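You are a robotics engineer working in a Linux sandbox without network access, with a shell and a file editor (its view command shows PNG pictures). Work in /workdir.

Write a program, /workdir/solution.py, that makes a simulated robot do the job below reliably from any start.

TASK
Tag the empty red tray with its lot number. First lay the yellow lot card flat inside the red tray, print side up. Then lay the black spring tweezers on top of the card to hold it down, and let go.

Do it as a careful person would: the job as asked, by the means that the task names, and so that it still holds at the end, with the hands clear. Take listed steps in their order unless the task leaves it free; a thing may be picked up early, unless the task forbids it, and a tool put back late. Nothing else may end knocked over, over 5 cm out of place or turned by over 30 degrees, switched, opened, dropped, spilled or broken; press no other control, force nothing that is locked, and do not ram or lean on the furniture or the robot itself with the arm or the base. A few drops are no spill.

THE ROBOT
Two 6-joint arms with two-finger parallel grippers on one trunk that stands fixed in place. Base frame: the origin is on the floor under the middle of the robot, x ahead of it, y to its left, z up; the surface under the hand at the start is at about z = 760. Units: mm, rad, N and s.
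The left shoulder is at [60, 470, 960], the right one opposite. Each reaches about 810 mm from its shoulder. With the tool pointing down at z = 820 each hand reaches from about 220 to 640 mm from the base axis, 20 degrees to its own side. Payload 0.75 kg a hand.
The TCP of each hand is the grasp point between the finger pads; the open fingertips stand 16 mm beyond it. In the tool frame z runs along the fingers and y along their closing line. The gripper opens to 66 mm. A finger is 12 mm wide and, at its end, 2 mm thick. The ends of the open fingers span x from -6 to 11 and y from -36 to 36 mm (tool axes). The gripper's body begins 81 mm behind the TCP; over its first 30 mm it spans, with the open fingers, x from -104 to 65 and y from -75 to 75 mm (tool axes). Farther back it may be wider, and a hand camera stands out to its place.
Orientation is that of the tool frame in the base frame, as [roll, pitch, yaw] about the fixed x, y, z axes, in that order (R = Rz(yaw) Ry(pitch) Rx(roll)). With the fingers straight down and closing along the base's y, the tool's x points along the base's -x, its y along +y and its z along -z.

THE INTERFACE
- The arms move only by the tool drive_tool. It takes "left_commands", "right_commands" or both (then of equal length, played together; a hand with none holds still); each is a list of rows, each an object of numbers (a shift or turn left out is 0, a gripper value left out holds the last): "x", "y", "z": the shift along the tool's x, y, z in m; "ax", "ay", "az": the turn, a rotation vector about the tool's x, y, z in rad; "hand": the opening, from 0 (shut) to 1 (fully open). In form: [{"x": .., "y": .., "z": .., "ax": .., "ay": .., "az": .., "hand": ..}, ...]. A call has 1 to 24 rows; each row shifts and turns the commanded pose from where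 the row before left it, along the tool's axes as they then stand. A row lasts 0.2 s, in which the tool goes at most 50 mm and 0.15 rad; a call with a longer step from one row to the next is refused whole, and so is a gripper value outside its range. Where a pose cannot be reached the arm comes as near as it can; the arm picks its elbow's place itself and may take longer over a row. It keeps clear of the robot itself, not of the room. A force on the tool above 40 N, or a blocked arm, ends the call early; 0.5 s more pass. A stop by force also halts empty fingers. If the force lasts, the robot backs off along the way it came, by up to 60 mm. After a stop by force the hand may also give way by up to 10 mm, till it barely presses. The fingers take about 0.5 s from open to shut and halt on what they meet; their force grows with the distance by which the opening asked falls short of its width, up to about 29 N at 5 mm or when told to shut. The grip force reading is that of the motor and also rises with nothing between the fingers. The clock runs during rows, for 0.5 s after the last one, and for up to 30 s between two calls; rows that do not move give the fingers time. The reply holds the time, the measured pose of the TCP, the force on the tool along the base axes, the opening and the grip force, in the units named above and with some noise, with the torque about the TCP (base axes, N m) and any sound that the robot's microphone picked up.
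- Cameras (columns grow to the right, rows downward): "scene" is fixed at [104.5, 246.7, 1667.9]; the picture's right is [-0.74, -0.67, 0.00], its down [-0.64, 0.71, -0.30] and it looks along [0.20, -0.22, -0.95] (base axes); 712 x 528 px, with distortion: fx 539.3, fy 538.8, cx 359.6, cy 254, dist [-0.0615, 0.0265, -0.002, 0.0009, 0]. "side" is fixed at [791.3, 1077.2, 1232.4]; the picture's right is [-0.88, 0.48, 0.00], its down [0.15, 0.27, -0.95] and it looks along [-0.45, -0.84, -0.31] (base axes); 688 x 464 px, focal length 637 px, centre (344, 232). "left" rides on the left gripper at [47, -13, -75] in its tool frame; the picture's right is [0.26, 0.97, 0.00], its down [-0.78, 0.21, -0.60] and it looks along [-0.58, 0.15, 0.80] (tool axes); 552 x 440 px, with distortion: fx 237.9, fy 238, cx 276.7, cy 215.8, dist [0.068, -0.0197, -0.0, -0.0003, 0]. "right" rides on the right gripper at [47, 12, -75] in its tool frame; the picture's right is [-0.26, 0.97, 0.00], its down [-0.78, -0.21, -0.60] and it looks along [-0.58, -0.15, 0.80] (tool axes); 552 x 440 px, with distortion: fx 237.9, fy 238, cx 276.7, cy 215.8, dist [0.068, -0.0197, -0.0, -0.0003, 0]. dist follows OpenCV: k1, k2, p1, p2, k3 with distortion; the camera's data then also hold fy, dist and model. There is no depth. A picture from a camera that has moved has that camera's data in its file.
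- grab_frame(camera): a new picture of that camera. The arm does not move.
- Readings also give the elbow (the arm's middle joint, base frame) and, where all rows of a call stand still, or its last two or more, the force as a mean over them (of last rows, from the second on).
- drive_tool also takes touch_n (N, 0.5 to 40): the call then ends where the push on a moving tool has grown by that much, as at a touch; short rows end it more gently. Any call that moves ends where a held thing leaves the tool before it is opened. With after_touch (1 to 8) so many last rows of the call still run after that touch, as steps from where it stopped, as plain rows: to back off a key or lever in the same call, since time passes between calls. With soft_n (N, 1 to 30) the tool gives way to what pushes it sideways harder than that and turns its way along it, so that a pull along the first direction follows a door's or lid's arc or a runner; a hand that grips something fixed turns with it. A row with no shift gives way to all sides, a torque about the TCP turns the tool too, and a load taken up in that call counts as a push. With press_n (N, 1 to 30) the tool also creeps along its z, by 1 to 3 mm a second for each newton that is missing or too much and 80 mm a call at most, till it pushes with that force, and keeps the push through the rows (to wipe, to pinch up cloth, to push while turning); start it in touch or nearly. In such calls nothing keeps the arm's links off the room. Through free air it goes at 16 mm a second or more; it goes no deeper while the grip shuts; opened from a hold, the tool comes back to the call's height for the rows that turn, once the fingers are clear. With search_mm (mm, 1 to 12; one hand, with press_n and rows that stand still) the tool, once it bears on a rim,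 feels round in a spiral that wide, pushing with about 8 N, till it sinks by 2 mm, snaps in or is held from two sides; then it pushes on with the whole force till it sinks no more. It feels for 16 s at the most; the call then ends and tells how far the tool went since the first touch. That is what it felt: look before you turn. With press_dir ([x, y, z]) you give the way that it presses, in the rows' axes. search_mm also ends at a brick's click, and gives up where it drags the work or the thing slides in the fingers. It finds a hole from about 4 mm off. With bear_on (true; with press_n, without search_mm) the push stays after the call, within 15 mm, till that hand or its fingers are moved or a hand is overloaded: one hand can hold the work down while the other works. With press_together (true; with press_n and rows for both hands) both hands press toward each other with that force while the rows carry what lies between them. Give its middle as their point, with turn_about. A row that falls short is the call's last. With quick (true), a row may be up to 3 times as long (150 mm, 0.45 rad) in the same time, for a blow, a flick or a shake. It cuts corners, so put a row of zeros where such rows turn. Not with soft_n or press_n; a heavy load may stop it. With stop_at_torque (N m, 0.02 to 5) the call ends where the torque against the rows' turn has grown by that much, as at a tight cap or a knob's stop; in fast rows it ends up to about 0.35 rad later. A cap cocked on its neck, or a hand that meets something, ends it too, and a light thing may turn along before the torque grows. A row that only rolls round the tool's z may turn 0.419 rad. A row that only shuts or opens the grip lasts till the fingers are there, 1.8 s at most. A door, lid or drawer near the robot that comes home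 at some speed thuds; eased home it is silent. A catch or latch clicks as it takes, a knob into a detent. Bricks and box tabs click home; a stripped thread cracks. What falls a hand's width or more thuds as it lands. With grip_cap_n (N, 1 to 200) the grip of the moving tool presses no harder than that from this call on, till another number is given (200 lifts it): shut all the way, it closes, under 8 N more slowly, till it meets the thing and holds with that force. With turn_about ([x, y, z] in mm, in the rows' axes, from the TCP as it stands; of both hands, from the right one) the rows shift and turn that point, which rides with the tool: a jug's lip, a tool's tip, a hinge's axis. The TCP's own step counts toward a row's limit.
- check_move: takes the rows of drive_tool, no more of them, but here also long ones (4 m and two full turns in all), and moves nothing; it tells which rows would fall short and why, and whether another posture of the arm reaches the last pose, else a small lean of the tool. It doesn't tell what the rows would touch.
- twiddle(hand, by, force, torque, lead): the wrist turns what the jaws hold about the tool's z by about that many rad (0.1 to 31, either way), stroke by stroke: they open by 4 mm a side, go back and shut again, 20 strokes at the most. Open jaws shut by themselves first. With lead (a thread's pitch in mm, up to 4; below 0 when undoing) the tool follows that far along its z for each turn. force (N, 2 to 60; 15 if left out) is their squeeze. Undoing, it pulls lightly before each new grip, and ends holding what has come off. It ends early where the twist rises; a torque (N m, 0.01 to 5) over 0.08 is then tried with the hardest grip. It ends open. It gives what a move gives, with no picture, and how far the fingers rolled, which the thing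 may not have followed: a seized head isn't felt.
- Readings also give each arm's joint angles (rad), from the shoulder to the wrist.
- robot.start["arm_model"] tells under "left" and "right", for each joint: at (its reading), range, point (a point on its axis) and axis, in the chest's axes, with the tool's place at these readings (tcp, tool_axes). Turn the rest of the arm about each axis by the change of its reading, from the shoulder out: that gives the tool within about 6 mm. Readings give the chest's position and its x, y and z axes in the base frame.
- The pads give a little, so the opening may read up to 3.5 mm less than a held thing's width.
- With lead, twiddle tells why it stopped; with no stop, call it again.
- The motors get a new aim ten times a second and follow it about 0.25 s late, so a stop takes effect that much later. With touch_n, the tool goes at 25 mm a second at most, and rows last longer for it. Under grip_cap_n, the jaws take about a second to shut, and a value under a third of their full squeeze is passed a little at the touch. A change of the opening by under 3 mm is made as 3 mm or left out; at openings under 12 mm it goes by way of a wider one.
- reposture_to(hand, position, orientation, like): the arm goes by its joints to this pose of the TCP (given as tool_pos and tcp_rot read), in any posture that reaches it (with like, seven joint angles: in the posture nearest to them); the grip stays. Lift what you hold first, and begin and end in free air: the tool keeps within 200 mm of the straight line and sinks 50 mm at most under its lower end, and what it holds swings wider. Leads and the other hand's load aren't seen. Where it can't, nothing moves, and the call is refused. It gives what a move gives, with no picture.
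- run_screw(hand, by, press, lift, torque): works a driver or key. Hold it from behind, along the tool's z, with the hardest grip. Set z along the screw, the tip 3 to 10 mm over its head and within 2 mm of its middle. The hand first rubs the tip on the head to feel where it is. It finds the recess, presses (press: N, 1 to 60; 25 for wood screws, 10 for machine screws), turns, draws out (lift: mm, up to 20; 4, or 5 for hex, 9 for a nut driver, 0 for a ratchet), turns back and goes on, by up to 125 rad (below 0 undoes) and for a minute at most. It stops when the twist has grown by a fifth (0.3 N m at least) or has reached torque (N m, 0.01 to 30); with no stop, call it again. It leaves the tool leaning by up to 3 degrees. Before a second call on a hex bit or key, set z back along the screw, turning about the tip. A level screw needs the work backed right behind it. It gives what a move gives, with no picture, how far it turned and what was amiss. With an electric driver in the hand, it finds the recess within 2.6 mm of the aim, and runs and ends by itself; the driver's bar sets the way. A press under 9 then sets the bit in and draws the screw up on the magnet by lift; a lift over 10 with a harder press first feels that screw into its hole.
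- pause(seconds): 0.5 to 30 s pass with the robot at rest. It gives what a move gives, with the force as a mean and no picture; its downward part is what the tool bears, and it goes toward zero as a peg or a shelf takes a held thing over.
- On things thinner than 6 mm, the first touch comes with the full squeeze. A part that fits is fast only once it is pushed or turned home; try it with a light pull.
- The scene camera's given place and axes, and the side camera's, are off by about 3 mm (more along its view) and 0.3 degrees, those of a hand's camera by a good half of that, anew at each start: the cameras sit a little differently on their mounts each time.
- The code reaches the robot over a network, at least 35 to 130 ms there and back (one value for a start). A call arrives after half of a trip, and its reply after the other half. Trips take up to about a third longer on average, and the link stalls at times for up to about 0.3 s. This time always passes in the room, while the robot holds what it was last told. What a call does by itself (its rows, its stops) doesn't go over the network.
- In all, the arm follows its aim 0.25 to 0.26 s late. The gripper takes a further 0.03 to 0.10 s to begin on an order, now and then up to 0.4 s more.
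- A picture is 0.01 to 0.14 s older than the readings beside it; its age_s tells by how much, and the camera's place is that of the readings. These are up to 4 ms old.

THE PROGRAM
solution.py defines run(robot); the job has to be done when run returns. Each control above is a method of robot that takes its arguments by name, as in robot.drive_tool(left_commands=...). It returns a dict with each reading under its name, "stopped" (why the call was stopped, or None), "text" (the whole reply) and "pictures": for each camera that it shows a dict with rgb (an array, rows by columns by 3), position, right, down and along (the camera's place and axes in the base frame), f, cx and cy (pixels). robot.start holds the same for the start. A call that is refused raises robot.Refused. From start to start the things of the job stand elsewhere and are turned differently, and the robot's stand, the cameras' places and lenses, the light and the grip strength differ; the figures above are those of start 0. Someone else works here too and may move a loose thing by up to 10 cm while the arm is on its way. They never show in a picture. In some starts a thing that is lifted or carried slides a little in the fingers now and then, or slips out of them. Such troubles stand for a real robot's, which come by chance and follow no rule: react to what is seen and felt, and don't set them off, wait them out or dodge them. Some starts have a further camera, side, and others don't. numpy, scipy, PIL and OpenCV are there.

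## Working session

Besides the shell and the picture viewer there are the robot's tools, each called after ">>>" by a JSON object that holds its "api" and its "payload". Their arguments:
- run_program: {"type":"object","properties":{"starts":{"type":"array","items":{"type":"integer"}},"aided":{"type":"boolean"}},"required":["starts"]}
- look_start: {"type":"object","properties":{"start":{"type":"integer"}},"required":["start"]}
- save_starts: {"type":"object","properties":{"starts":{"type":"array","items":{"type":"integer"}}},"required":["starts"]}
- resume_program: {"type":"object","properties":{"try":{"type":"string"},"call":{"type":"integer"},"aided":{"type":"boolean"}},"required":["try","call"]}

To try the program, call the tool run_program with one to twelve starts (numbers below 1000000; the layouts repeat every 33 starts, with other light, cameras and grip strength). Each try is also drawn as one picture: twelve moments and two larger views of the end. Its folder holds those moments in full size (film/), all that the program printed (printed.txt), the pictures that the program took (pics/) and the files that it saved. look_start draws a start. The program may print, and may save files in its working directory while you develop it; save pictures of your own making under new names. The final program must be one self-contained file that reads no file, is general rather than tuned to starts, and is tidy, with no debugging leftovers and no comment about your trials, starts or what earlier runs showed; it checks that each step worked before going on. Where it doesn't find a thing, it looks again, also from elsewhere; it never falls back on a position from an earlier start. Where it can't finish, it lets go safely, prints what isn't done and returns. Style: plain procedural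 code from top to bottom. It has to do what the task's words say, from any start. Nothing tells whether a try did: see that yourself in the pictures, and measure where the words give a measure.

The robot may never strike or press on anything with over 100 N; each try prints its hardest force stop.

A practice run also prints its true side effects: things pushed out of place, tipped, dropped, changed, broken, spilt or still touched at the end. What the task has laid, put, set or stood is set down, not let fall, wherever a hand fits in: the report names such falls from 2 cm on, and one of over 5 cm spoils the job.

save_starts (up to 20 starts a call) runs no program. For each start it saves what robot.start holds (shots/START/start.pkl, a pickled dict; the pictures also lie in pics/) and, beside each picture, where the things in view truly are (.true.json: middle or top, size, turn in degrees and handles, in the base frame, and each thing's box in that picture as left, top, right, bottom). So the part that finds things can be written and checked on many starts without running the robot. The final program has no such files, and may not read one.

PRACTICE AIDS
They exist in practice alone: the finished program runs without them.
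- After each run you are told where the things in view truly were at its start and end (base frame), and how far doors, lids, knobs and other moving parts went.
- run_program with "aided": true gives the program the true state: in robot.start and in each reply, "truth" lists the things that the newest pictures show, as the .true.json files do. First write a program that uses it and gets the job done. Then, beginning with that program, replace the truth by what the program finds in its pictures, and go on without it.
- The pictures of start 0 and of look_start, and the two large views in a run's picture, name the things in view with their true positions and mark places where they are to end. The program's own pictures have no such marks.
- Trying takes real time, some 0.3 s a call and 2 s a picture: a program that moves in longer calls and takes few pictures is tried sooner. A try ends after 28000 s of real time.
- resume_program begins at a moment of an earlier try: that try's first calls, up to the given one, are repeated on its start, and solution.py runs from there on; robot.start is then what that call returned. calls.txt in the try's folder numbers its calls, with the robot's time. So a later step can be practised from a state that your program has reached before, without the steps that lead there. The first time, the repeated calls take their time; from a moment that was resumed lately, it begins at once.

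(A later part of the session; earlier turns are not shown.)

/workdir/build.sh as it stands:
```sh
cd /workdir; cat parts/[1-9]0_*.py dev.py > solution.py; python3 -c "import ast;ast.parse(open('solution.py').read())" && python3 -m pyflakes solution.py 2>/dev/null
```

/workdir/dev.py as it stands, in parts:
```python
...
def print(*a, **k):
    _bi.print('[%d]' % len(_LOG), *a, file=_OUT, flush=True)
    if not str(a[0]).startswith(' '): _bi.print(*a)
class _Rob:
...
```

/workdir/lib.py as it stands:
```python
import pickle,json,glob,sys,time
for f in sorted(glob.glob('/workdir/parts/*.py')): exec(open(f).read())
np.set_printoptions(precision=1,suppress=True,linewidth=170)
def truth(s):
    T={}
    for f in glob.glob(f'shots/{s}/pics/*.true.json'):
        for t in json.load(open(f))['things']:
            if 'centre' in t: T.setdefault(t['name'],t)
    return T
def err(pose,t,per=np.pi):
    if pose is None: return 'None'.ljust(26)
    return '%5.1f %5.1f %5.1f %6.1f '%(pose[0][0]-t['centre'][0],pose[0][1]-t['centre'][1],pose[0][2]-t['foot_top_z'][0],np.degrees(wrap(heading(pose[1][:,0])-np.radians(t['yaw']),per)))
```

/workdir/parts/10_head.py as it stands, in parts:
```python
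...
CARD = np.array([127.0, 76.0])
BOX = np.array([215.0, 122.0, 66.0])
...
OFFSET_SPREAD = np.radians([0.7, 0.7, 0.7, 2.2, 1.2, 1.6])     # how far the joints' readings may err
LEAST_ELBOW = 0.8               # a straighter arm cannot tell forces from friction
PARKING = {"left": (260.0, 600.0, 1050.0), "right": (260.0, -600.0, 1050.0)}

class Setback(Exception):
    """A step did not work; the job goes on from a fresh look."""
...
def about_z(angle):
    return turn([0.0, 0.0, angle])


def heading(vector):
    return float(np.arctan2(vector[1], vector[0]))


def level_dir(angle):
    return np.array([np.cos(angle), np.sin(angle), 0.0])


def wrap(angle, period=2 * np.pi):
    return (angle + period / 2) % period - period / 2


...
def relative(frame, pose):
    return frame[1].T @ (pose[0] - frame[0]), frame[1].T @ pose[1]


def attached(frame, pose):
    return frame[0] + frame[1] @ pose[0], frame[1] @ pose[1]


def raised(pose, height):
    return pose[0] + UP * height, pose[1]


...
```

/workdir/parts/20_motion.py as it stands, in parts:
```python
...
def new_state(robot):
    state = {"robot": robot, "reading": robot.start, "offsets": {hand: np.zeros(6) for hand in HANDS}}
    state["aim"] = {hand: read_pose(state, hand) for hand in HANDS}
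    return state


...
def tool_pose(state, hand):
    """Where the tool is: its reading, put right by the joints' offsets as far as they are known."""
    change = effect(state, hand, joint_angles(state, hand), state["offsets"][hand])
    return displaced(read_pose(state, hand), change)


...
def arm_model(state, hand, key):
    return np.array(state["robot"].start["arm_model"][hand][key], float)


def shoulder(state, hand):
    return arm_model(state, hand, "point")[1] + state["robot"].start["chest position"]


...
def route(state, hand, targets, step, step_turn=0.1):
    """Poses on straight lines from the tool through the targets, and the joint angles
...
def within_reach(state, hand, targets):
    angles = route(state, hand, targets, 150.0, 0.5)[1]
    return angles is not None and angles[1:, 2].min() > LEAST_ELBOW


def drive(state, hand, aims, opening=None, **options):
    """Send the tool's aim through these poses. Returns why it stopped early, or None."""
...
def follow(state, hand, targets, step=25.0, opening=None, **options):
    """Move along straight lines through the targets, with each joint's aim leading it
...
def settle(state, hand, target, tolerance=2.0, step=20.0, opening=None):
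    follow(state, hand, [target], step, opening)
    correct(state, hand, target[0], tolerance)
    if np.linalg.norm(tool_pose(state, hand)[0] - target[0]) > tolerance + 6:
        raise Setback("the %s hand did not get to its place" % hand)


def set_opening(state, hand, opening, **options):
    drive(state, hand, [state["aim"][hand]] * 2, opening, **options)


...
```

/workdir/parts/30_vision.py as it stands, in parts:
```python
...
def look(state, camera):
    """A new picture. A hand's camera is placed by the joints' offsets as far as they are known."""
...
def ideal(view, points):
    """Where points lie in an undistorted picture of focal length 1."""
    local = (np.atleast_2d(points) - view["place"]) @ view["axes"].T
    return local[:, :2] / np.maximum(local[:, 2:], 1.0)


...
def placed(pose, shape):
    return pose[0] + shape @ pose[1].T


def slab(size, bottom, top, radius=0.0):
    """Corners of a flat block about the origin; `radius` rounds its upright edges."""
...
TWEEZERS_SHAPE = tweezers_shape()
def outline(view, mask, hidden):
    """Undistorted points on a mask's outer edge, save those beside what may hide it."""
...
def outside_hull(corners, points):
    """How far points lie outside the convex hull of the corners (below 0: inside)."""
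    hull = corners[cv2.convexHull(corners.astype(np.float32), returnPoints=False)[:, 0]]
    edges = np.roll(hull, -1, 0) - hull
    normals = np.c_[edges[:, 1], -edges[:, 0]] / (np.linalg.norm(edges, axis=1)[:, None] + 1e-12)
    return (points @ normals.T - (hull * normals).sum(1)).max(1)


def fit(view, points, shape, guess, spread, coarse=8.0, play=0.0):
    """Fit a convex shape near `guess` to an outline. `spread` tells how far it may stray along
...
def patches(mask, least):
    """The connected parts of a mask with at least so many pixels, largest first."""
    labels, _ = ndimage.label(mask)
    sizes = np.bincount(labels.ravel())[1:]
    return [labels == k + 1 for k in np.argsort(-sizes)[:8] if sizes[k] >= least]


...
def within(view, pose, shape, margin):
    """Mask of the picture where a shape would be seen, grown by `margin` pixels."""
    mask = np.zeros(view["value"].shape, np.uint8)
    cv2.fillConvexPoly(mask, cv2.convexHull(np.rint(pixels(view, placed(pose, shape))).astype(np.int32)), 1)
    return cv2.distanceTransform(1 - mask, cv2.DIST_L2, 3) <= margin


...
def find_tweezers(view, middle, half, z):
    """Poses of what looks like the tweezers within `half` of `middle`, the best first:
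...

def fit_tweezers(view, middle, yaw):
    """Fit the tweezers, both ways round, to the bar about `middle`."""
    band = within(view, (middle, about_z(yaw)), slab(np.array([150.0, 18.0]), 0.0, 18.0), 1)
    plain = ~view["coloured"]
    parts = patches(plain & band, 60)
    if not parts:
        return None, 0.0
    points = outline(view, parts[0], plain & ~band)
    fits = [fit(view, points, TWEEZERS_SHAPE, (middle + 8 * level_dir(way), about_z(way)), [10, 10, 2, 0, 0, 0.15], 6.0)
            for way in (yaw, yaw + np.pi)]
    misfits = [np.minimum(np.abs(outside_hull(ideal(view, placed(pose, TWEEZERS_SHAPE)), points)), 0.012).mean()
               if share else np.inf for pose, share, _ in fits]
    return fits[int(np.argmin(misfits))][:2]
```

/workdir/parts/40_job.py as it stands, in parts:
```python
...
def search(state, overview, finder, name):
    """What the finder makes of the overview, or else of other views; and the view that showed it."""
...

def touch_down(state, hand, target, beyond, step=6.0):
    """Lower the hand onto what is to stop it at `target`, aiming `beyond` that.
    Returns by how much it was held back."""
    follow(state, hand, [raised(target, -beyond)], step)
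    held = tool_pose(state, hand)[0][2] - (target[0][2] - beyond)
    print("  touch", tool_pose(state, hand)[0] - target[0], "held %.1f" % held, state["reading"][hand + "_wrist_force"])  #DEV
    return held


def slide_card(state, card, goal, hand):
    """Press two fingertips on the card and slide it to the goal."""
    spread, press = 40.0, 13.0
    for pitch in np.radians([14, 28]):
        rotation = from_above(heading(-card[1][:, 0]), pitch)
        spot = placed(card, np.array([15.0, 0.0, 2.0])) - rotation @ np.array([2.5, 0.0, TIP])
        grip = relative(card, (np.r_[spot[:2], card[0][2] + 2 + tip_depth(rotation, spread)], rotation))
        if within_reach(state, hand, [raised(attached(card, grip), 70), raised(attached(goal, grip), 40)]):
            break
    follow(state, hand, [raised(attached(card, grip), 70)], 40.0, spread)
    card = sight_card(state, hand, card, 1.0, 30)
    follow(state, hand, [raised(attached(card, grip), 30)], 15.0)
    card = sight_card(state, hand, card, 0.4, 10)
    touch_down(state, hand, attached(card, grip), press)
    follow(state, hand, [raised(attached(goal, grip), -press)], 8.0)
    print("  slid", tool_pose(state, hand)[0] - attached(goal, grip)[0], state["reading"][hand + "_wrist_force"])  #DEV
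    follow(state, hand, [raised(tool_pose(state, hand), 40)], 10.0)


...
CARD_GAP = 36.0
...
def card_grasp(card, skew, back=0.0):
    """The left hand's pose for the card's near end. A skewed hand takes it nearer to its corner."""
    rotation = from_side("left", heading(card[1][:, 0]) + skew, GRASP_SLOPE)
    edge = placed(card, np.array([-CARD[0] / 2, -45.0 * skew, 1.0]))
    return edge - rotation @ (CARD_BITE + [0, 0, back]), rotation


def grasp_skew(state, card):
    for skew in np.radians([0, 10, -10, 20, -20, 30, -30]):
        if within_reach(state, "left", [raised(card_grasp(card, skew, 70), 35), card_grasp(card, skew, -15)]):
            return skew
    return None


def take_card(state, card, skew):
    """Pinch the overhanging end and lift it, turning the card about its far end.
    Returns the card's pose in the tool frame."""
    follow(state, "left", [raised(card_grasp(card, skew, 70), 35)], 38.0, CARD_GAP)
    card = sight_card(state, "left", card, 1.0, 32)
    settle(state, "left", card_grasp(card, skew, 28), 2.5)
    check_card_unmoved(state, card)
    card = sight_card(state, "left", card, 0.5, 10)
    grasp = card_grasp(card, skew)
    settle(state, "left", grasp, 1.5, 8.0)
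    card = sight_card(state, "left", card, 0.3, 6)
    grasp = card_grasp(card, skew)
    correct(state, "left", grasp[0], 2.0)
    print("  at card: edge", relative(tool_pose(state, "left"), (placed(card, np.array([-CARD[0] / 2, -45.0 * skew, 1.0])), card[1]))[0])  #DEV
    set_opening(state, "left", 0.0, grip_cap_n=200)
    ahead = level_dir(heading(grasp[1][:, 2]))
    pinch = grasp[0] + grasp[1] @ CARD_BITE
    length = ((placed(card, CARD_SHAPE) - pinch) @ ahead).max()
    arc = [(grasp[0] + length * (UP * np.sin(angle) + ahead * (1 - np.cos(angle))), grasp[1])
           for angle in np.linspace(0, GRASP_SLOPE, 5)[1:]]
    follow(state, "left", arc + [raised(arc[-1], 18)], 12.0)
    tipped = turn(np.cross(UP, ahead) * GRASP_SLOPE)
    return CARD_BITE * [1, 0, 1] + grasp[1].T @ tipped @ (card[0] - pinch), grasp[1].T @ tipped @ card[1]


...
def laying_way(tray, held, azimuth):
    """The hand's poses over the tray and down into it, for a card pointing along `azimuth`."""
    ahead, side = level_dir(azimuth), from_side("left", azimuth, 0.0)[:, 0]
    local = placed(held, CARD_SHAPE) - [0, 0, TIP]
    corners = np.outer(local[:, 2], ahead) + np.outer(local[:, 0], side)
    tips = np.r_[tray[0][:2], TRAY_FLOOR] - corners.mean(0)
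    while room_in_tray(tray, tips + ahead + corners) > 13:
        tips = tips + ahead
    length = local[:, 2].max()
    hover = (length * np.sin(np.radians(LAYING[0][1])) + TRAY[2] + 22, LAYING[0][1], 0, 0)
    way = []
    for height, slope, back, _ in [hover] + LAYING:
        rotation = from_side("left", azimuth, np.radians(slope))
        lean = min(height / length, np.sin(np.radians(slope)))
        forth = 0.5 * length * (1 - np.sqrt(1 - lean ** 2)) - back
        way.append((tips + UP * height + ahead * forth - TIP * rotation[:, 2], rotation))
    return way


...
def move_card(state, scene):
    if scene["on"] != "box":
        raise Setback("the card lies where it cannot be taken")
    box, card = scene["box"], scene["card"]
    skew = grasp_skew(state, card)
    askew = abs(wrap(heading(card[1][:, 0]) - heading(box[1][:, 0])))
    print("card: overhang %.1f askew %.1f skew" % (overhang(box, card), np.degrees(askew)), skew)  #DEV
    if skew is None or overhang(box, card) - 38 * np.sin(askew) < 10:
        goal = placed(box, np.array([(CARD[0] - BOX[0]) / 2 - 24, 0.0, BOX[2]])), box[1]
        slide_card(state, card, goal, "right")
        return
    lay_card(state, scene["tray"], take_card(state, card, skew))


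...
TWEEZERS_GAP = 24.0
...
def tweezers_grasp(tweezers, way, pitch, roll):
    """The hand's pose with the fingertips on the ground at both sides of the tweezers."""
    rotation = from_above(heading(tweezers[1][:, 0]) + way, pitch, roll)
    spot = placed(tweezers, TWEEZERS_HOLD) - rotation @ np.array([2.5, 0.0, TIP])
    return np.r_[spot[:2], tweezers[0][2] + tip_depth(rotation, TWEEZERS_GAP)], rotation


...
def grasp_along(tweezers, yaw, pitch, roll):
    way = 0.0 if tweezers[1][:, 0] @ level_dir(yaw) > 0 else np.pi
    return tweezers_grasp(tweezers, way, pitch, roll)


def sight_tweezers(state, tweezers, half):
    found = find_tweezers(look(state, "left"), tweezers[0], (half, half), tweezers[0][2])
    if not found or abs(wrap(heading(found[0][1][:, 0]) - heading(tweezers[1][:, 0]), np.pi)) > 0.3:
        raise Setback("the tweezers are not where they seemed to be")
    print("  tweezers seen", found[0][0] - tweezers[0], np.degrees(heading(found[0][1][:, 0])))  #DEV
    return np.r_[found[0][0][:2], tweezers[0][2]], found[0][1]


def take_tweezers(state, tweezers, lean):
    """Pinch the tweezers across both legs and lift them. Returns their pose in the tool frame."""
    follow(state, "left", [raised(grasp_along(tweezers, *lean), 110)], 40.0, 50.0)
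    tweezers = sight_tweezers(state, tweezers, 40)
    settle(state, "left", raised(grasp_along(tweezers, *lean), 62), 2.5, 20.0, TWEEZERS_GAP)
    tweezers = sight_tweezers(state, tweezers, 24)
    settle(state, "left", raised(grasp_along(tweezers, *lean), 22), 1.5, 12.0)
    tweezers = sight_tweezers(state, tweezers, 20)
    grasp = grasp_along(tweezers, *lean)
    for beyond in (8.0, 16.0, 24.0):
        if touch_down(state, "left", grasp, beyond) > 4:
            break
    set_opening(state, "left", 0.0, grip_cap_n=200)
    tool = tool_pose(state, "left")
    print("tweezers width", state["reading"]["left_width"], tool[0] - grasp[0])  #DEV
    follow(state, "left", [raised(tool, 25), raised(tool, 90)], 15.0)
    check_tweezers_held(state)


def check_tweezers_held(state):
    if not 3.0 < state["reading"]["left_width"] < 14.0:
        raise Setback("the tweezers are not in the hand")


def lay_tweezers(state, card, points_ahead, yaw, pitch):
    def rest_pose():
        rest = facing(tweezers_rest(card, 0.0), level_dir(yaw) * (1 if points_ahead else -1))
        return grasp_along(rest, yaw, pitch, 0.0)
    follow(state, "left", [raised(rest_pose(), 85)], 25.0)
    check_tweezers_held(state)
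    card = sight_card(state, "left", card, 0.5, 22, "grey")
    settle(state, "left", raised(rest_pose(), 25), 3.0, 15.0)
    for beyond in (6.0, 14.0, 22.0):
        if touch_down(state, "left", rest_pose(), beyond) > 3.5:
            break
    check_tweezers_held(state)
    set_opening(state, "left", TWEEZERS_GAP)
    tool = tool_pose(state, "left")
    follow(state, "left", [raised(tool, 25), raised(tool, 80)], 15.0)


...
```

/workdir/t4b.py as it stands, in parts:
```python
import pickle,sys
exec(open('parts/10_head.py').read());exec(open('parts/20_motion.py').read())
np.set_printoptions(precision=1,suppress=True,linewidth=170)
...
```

```bash
cd /workdir; sed -i "s/if not str(a\[0\]).startswith(' '): _bi.print(\*a)/if str(a[0]).startswith(('Setback', 'Not', 'The')): _bi.print(' '.join(map(str, a))[:100])/" dev.py; for s in 16 2; do grep -A26 -m1 "plan" runs/012_start$s/trace.txt | grep -v "tweezers?" | cut -c1-140; echo; done;  grep -A40 -m1 "plan" runs/012_start12/trace.txt | grep -v "tweezers?" | cut -c1-140
```

```text
[27] plan 0.4 [0. 0. 0. 0.] clear 24.4
[29]   tweezers seen [-2.28 -2.9  -1.93] -173.8713072661134
[30]    correct [313.05 272.61 837.4 ] [-0.33  0.26 -0.17] [0.5, -1.3, 6.6]
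[31]   tweezers seen [ 5.01  0.8  -2.41] -173.7334568526201
[32]    correct [318.05 273.44 797.4 ] [0.31 0.71 0.52] [0.9, -2.6, 7.0]
[33]   tweezers seen [-1.06  0.65 -6.25] -173.69299519166412
[34]   touch [ 1.4  -1.11  0.64] held 8.6 [-7.1, 5.9, 33.2]
[35] STOP stopped in row 1 (left hand): the force on the tool passed its limit at 54 N (the readings are from after the stop); the commanded
[35] tweezers width 21.3 [ 1.4  -0.35  1.02]
[36] Setback: the tweezers are not in the hand
[38] survey tray [364.13  79.19 760.  ] 152 card [367.33  64.17 765.56] room 10.1 share 1.00
[38] plan 0.4 [0. 0. 0. 0.] clear 28.0
[40]   tweezers seen [-3.44 -3.48 -2.49] -173.41035630581433
[41]    correct [311.79 275.34 837.19] [-0.64  3.48 -1.75] [1.0, -3.0, 7.4]
[42]    correct [311.79 275.34 837.19] [-1.2   2.38 -2.43] [-8.0, 7.5, 3.4]
[43]    correct [311.79 275.34 837.19] [-0.21 -1.22  0.31] [-1.5, 1.4, -11.3]
[44]   tweezers seen [ 6.3   1.37 -2.76] -173.3535673401393

[27] plan 9.2 [180.   0. -24.   0.] clear 6.2
[29]   tweezers seen [ 1.45  3.86 -2.12] -1.2066871019871843
[30]    correct [344.93 196.76 841.95] [-0.58  0.3  -0.05] [3.5, 0.0, 5.9]
[31]   tweezers seen [ 0.96  0.79 -1.38] -1.235440660473201
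[32]    correct [345.89 197.56 801.95] [-0.94 -0.54 -0.37] [2.6, -0.4, 6.1]
[33]   tweezers seen [ 0.11  0.41 -0.67] -1.2239574493926226
[34]   touch [-0.86 -0.83  1.23] held 9.2 [-9.8, 12.7, 33.0]
[35] STOP stopped in row 1 (left hand): the force on the tool passed its limit at 40 N (the readings are from after the stop); the commanded
[35] tweezers width 11.8 [-0.36 -0.06 -1.16]
[38]   sight left 429 share 1.00 off 2.4 thing [-0.55  2.03  0.  ] offsets [ 0.91  0.28 -0.31 -2.41 -0.8  -0.37]
[39]    correct [403.24  26.48 807.  ] [-1.12  1.78 -4.5 ] [2.2, -4.2, 6.0]
[40]    correct [403.24  26.48 807.  ] [ 0.84  0.06 -3.39] [1.6, -2.8, -4.2]
[41]    correct [403.24  26.48 807.  ] [ 0.43  0.26 -3.98] [17.9, -22.5, -5.1]
[42]    correct [403.24  26.48 807.  ] [ 0.63  0.45 -3.47] [6.8, -8.4, -6.5]
[43]   touch [0.2  0.   0.02] held 6.0 [-1.9, 2.8, 15.1]
[47] survey tray [403.82  56.55 760.  ] 90 card [404.55  26.91 764.98] room 7.8 share 1.00
[47] plan 9.1 [180.   0. -24.   0.] clear 6.3

[26] plan 4.1 [ 0.  0. 16.  0.] clear 12.2
[28]   tweezers seen [-3.17 16.24 -0.83] 80.17257866343583
[29]    correct [484.81 328.32 840.76] [-0.07 -1.86 -1.33] [3.9, 0.0, 6.6]
[30]   tweezers seen [-0.13 -1.37  2.21] -101.49713789105769
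[31]    correct [487.59 342.81 800.76] [-1.94 -1.89 -2.36] [3.0, -2.7, 6.4]
[32]    correct [487.59 342.81 800.76] [-1.75 -1.11 -2.26] [5.1, -2.7, -8.8]
[33]    correct [487.59 342.81 800.76] [1.23 0.59 0.92] [-2.0, -0.3, -9.4]
[34]    correct [487.59 342.81 800.76] [1.44 0.1  1.42] [9.3, -2.4, -6.3]
[35]    correct [487.59 342.81 800.76] [ 1.15 -0.8   1.61] [2.6, -0.2, -8.3]
[36]   tweezers seen [ 3.55  7.91 -3.02] 80.45069999403536
[37]   touch [ 2.84 -0.79  0.48] held 8.5 [-19.4, 8.1, 22.7]
[38] tweezers width 8.6 [ 3.87 -1.84 -1.89]
[41]   sight left 340 share 1.00 off 5.8 thing [-0.87  1.87  0.  ] offsets [-0.32 -0.12  0.1   0.3   0.16 -1.98]
[42]    correct [391.72 127.01 807.  ] [ 1.15  0.56 -1.82] [2.8, -3.9, 5.6]
[43]   touch [ 1.61 -2.73  1.89] held 7.9 [4.8, -2.3, 18.7]
[47] survey tray [388.14 146.18 760.  ] 10 card [396.15 120.55 753.62] room 3.3 share 0.99
[47] The card lies in the tray and the tweezers lie on it.
```

```bash
cd /workdir; cat > t8.py <<'E'
exec(open('lib.py').read())
np.set_printoptions(precision=2,suppress=True,linewidth=170)
class R: pass
d=pickle.load(open(f'runs/012_start15/log.pkl','rb'))
r=R(); r.start=d['start']; S=new_state(r); S['reading']=d['log'][2]['last']
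print(arm_model(S,'left','range'), shoulder(S,'left'))
def el(t):
    a=route(S,'left',t,150,.5)[1]
    return None if a is None else a[-1]
for x,y in ((520,-183),(505,-175),(470,-133),(420,-183)):
  for sk in (0,10,20,30,40,50):
    card=(np.array([x,y,826.]),about_z(-np.pi/2))
    print(x,y,sk,el([card_grasp(card,np.radians(sk),0)]),(lambda a: None if a is None else a[2].round(2))(el([raised(card_grasp(card,np.radians(sk),-15),70)])))
tray=(np.array([498,1,760.]),about_z(np.radians(-9)))
held=(np.array([2,0,65.]),np.array([[0,-1,0],[0,0,-1],[1,0,0.]]))
for az in (-70,-60,-50,-40,-30):
    w=laying_way(tray,held,np.radians(az)); print(az,[ (lambda a: None if a is None else round(a[2],2))(el([p])) for p in w+[raised(w[-1],60)]])
for p in (0,14,26,35):
    print(p,[(lambda a: None if a is None else round(a[2],2))(el([raised(tweezers_grasp((np.array([515,-15,766.]),about_z(np.radians(-50))),0,np.radians(p),0),h)])) for h in (0,90)])
E
python3 t8.py
```

```text
[[-3.05  3.05]
 [-1.82  1.22]
 [ 0.    0.  ]
 [ 0.03  3.11]
 [-3.05  3.05]
 [-1.83  2.2 ]
 [-3.05  3.05]] [ 59.9 469.9 960.3]
520 -183 0 None None
520 -183 10 None None
520 -183 20 [0.84 1.13 0.75 0.84 0.44 0.57] 0.55
520 -183 30 [0.9  1.06 0.89 0.57 0.24 0.93] 0.74
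520 -183 40 [ 0.96  1.04  0.94 -0.4   0.18  2.01] 0.8
520 -183 50 [ 1.02  1.04  0.93 -0.95  0.33  2.67] 0.8
505 -175 0 None None
505 -175 10 None None
505 -175 20 [0.85 1.05 0.91 0.99 0.38 0.41] 0.78
505 -175 30 [0.91 1.   1.03 0.74 0.17 0.77] 0.9
505 -175 40 [ 0.97  0.97  1.07 -0.67  0.13  2.29] 0.95
505 -175 50 [ 1.04  0.98  1.06 -1.13  0.31  2.87] 0.94
470 -133 0 [ 0.74  1.01  1.01  1.19  0.74 -0.04] 0.92
470 -133 10 [ 0.79  0.91  1.19  1.33  0.52 -0.09] 1.11
470 -133 20 [ 0.85  0.85  1.32  1.55  0.31 -0.19] 1.24
470 -133 30 [ 0.91  0.82  1.4   2.07  0.13 -0.57] 1.31
470 -133 40 None 1.34
470 -133 50 [ 1.05  0.81  1.41  1.42 -0.3   0.36] 1.33
420 -183 0 [0.86 1.01 1.   1.18 0.63 0.04] 0.9
420 -183 10 [0.92 0.93 1.16 1.31 0.41 0.01] 1.07
420 -183 20 [ 0.98  0.88  1.26  1.49  0.2  -0.05] 1.17
420 -183 30 None 1.22
420 -183 40 [ 1.12  0.85  1.32  1.52 -0.21  0.19] 1.23
420 -183 50 None 1.19
-70 [np.float64(1.58), np.float64(1.6), np.float64(1.61), np.float64(1.57), np.float64(1.48), np.float64(1.36), np.float64(1.23), np.float64(1.2)]
-60 [np.float64(1.65), np.float64(1.67), np.float64(1.68), np.float64(1.64), np.float64(1.54), np.float64(1.42), np.float64(1.28), np.float64(1.24)]
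-50 [np.float64(1.65), np.float64(1.67), np.float64(1.68), np.float64(1.64), np.float64(1.54), np.float64(1.4), np.float64(1.26), np.float64(1.23)]
-40 [None, np.float64(1.68), None, np.float64(1.65), np.float64(1.55), np.float64(1.42), np.float64(1.28), np.float64(1.24)]
-30 [None, None, np.float64(1.64), None, np.float64(1.5), np.float64(1.38), np.float64(1.24), np.float64(1.21)]
0 [None, None]
14 [None, None]
26 [np.float64(0.94), np.float64(0.86)]
35 [np.float64(1.17), np.float64(1.13)]
```

```bash
cd /workdir; grep -E "touch|slid|sight right" runs/012_start15/trace.txt | cut -c1-140 | head -16; grep -E "touch|slid" runs/012_start16/trace.txt | head -3;  grep -hE "laying|held|at card" runs/012_start{16,12,2}/trace.txt | cut -c1-120 | grep -v touch
```

```text
[5]   sight right 414 share 1.00 off 3.3 thing [-3.19  0.42  0.  ] offsets [-0.46  0.29 -0.33  0.96  0.79 -3.76]
[7]   sight right 443 share 0.71 off 19.2 thing [ 8.06 -2.51  0.  ] offsets [ 0.23  0.12 -0.04  1.8   1.95 -3.43]
[11]   sight right 417 share 1.00 off 3.0 thing [-2.78 -0.36  0.  ] offsets [-0.64  0.51 -0.72  1.17  1.31 -4.59]
[13]   sight right 620 share 0.84 off 1.5 thing [-2.87 -0.75  0.  ] offsets [-0.68  0.48 -0.75  1.27  1.83 -4.3 ]
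[14]   touch [ 1.16  2.83 -2.45] held 10.6 [-1.5, -2.4, 19.6]
[15]   slid [ 9.23 -5.98 -1.99] [-12.0, -12.9, 10.9]
[20]   sight right 404 share 1.00 off 5.7 thing [-3.48 -1.75  0.  ] offsets [-0.58  0.79 -1.26  0.7   1.82 -4.43]
[22]   sight right 607 share 0.82 off 1.4 thing [-2.99  0.25  0.  ] offsets [-0.74  0.81 -1.25  1.31  2.35 -4.26]
[23]   touch [ 1.35  2.24 -3.1 ] held 9.9 [8.6, 0.9, 19.6]
[24]   slid [ 6.03 -0.64 -1.78] [19.9, 5.3, 4.9]
[29]   sight right 403 share 1.00 off 5.5 thing [-3.01 -1.29  0.  ] offsets [-0.82  1.02 -1.73  1.09  2.31 -4.69]
[31]   sight right 603 share 0.83 off 0.9 thing [-2.49 -0.76  0.  ] offsets [-0.88  1.02 -1.73  1.3   2.81 -4.46]
[32]   touch [ 0.91  2.83 -2.85] held 10.1 [5.6, 1.2, 20.4]
[33]   slid [ 4.46  0.61 -1.27] [19.4, 7.5, 5.1]
[38]   sight right 407 share 1.00 off 5.7 thing [-3.12 -1.66  0.  ] offsets [-0.81  1.31 -2.24  1.    2.74 -4.58]
[40]   sight right 590 share 0.83 off 0.7 thing [-2.02 -0.11  0.  ] offsets [-0.9   1.29 -2.24  1.3   3.21 -4.4 ]
[34]   touch [ 1.4  -1.11  0.64] held 8.6 [-7.1, 5.9, 33.2]
[48]   touch [0.1  3.01 0.79] held 8.8 [-5.2, 2.0, 40.3]
[69]   touch [0.26 0.48 0.97] held 9.0 [-8.7, 7.8, 37.1]
[14]   at card: edge [1.98 5.87 1.54]
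[18]   held [ 3.2   0.96 60.51] [ 0.34 -0.71 -1.33] share 1.00
[20]   laying [ 0.43  0.39 -0.87] 2.7 7.3 [2.7, -1.1, 5.5]
[21]   laying [ 2.43 -1.21  2.02] 4.6 9.1 [-8.9, 9.1, 7.7]
[22]   laying [ 4.12 -2.82  5.98] 7.0 7.8 [-0.7, 2.5, -6.2]
[23]   laying [ 1.77 -1.12  1.24] 14.1 0.1 [-8.2, 8.8, 4.6]
[24]   laying [ 0.54 -0.77  0.54] 20.1 0.1 [-11.1, 10.3, 3.7]
[13]   at card: edge [2.   8.81 1.34]
[17]   held [ 1.66  1.71 60.88] [-0.16  0.63 -0.69] share 1.00
[19]   laying [ 0.13 -0.58 -0.06] 3.2 8.4 [0.3, 0.4, 5.6]
[20]   laying [ 1.89 -2.57  2.06] 5.4 8.9 [-9.1, 7.1, 6.7]
[21]   laying [ 3.47 -3.21  9.06] 7.9 8.1 [-2.3, 2.6, -4.5]
[22]   laying [ 0.32 -0.08  0.72] 13.7 0.1 [-9.6, 8.0, 4.4]
[23]   laying [ 1.13 -1.24  1.39] 19.8 0.1 [-11.3, 6.9, 2.2]
[14]   at card: edge [1.91 7.21 1.84]
[18]   held [ 2.46  0.08 70.23] [ 0.45 -0.84 -1.27] share 1.00
[20]   laying [-0.75  0.33 -0.79] 2.8 8.0 [0.5, 0.4, 5.0]
[21]   laying [ 1.59 -1.03  1.25] 4.7 9.0 [-9.0, 7.6, 5.2]
[22]   laying [ 2.57 -0.59  1.94] 8.0 9.7 [-3.9, 6.1, 0.4]
[23]   laying [ 1.85 -1.13  0.34] 14.0 0.1 [-9.6, 9.7, 3.5]
[24]   laying [ 1.39 -0.77  0.03] 20.0 0.0 [-10.1, 8.9, 3.3]
```

```bash
cd /workdir; python3 - <<'E'
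p='parts/10_head.py'; s=open(p).read()
s=s.replace("LEAST_ELBOW = 0.8               # a straighter arm cannot tell forces from friction\n","LEAST_ELBOW = 0.72              # a straighter arm cannot tell forces from friction\nLEAST_WRIST = 0.12              # a straighter wrist has to spin to turn the tool\n")
open(p,'w').write(s)
p='parts/20_motion.py'; s=open(p).read()
s=s.replace('''    angles = route(state, hand, targets, 150.0, 0.5)[1]
    return angles is not None and angles[1:, 2].min() > LEAST_ELBOW
''','''    angles = route(state, hand, targets, 80.0, 0.3)[1]
    return angles is not None and angles[1:, 2].min() > LEAST_ELBOW and angles[1:, 4].min() > LEAST_WRIST
''')
s=s.replace('''def set_opening''','''def touch_down(state, hand, target):
    """Lower the hand in small steps until it presses lightly on what lies at about `target`.
    Returns how far under the target it is then aimed."""
    follow(state, hand, [raised(target, 6.0)], 8.0)
    free = state["reading"][hand + "_wrist_force"][2]
    for depth in np.arange(2.0, 21.0, 3.0):
        if state["reading"][hand + "_wrist_force"][2] > 16.0:
            return depth - 3.0
        follow(state, hand, [raised(target, -depth)], 4.0)
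        print("  touch", depth, tool_pose(state, hand)[0] - target[0], free, state["reading"][hand + "_wrist_force"])  #DEV
        if state["reading"][hand + "_wrist_force"][2] > free + 3.5:
            return depth
    raise Setback("the %s hand met nothing on its way down" % hand)


def set_opening''')
s=s.replace('''    drive(state, hand, [state["aim"][hand]] * 2, opening, **options)
''','''    """Open or shut the fingers; once more if a force cut that short."""
    if drive(state, hand, [state["aim"][hand]] * 2, opening, **options):
        drive(state, hand, [state["aim"][hand]] * 2, opening, **options)
''')
open(p,'w').write(s)

p='parts/30_vision.py'; s=open(p).read()
a=s.index('def fit_tweezers')
s=s[:a]+'''def bar_outline(view, pose, width):
    """The outline of the colourless thing in a band of this width along a pose."""
    band = within(view, pose, slab(np.array([150.0, width]), 0.0, 18.0), 1)
    plain = ~view["coloured"]
    parts = patches(plain & band, 60)
    return outline(view, parts[0], plain & ~band) if parts else np.zeros((0, 2))


def fit_tweezers(view, middle, yaw):
    """Fit the tweezers, both ways round, to the bar about `middle`."""
    points = bar_outline(view, (middle, about_z(yaw)), 18.0)
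    fits = [fit(view, points, TWEEZERS_SHAPE, (middle + 8 * level_dir(way), about_z(way)), [10, 10, 2, 0, 0, 0.15], 6.0)
            for way in (yaw, yaw + np.pi)]
    misfits = [np.minimum(np.abs(outside_hull(ideal(view, placed(pose, TWEEZERS_SHAPE)), points)), 0.012).mean()
               if share else np.inf for pose, share, _ in fits]
    return fits[int(np.argmin(misfits))][:2]
'''
open(p,'w').write(s)

p='parts/40_job.py'; s=open(p).read()
a=s.index('def touch_down'); b=s.index('def slide_card')
s=s[:a]+s[b:]
s=s.replace("spread, press = 40.0, 13.0","spread = 40.0\n    state[\"offsets\"][hand] = np.zeros(6)")
s=s.replace('''    touch_down(state, hand, attached(card, grip), press)
    follow(state, hand, [raised(attached(goal, grip), -press)], 8.0)
''','''    press = touch_down(state, hand, attached(card, grip)) + 4.0
    beyond = 5.0 * (goal[0] - card[0]) / max(10.0, np.linalg.norm(goal[0] - card[0]))
    follow(state, hand, [raised(attached(card, grip), -press),
                         raised(attached((goal[0] + beyond, goal[1]), grip), -press)], 8.0)
''')
s=s.replace('''    follow(state, "left", [raised(card_grasp(card, skew, 70), 35)], 38.0, CARD_GAP)
''','''    state["offsets"]["left"] = np.zeros(6)
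    follow(state, "left", [raised(card_grasp(card, skew, 70), 35)], 38.0, CARD_GAP)
''')
s=s.replace("[raised(card_grasp(card, skew, 70), 35), card_grasp(card, skew, -15)]","[raised(card_grasp(card, skew, 70), 35), card_grasp(card, skew),\n                                       raised(card_grasp(card, skew, -12), 95)]")
s=s.replace("ahead * (1 - np.cos(angle))), grasp[1])","ahead * 0.5 * (1 - np.cos(angle))), grasp[1])")
s=s.replace("corners) > 13:","corners) > 17:")
s=s.replace('''        goal = placed(box, np.array([(CARD[0] - BOX[0]) / 2 - 24, 0.0, BOX[2]])), box[1]
''','''        nearer = -8.0 * np.sign(box[1][0, 1])
        goal = placed(box, np.array([(CARD[0] - BOX[0]) / 2 - 24, nearer, BOX[2]])), box[1]
''')
a=s.index('def sight_tweezers'); b=s.index('def check_tweezers_held')
s=s[:a]+'''def sight_tweezers(state, tweezers):
    """The tweezers' pose from close by, where the hand's camera sees only part of them."""
    view = look(state, "left")
    pose, share, _ = fit(view, bar_outline(view, tweezers, 30.0), TWEEZERS_SHAPE, tweezers, [1, 6, 1.5, 0, 0, 0.05], 15.0)
    print("  tweezers seen", relative(tweezers, pose)[0], "share %.2f" % share)  #DEV
    if share < 0.6 or np.linalg.norm(pose[0] - tweezers[0]) > 12:
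        raise Setback("the tweezers are no longer where they were")
    return np.r_[pose[0][:2], tweezers[0][2]], pose[1]


def take_tweezers(state, tweezers, lean):
    """Pinch the tweezers across both legs and lift them. Returns their pose in the tool frame."""
    follow(state, "left", [raised(grasp_along(tweezers, *lean), 110)], 40.0, 50.0)
    found = find_tweezers(look(state, "left"), tweezers[0], (40, 40), tweezers[0][2])
    if not found or abs(wrap(heading(found[0][1][:, 0]) - heading(tweezers[1][:, 0]), np.pi)) > 0.3:
        raise Setback("the tweezers are not where they seemed to be")
    print("  tweezers found", found[0][0] - tweezers[0], np.degrees(heading(found[0][1][:, 0])))  #DEV
    tweezers = np.r_[found[0][0][:2], tweezers[0][2]], found[0][1]
    for height in (62.0, 26.0):
        settle(state, "left", raised(grasp_along(tweezers, *lean), height), 3.5, 15.0, TWEEZERS_GAP)
        tweezers = sight_tweezers(state, tweezers)
    grasp = grasp_along(tweezers, *lean)
    touch_down(state, "left", grasp)
    set_opening(state, "left", 0.0, grip_cap_n=200)
    tool = tool_pose(state, "left")
    print("tweezers width", state["reading"]["left_width"], tool[0] - grasp[0])  #DEV
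    follow(state, "left", [raised(tool, 25), raised(tool, 90)], 15.0)
    check_tweezers_held(state)
    return relative(tool, tweezers)


'''+s[b:]
s=s.replace('''    settle(state, "left", raised(rest_pose(), 25), 3.0, 15.0)
    for beyond in (6.0, 14.0, 22.0):
        if touch_down(state, "left", rest_pose(), beyond) > 3.5:
            break
''','''    settle(state, "left", raised(rest_pose(), 30), 5.0, 15.0)
    touch_down(state, "left", rest_pose())
''')
s=s.replace('''    take_tweezers(state, tweezers, lean)
    lay_tweezers(state, scene["card"], True, yaw, lean[1])''','''    held = take_tweezers(state, tweezers, lean)
    lay_tweezers(state, scene["card"], held[1][0, 0] < 0, yaw, lean[1])''')
open(p,'w').write(s)
E
sh build.sh
cat > rep.py <<'E'
import sys,glob,pickle,numpy as np,re
# compact report of a batch of runs
for d in sorted(glob.glob(f'runs/{int(sys.argv[1]):03d}_start*'),key=lambda x:int(x.split('start')[1])):
    t=open(d+'/trace.txt').read().split('\n')
    ev=[re.sub(r'\(the read.*','',l)[:110] for l in t if re.search('Setback|STOP|SOUND|Not done',l)]
    pat=sys.argv[2] if len(sys.argv)>2 else None
    print(d.split('/')[1],'|'.join(ev))
    if pat:
        for l in t:
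            if re.search(pat,l): print('    ',l[:150])
E
```

```text
(no output)
```

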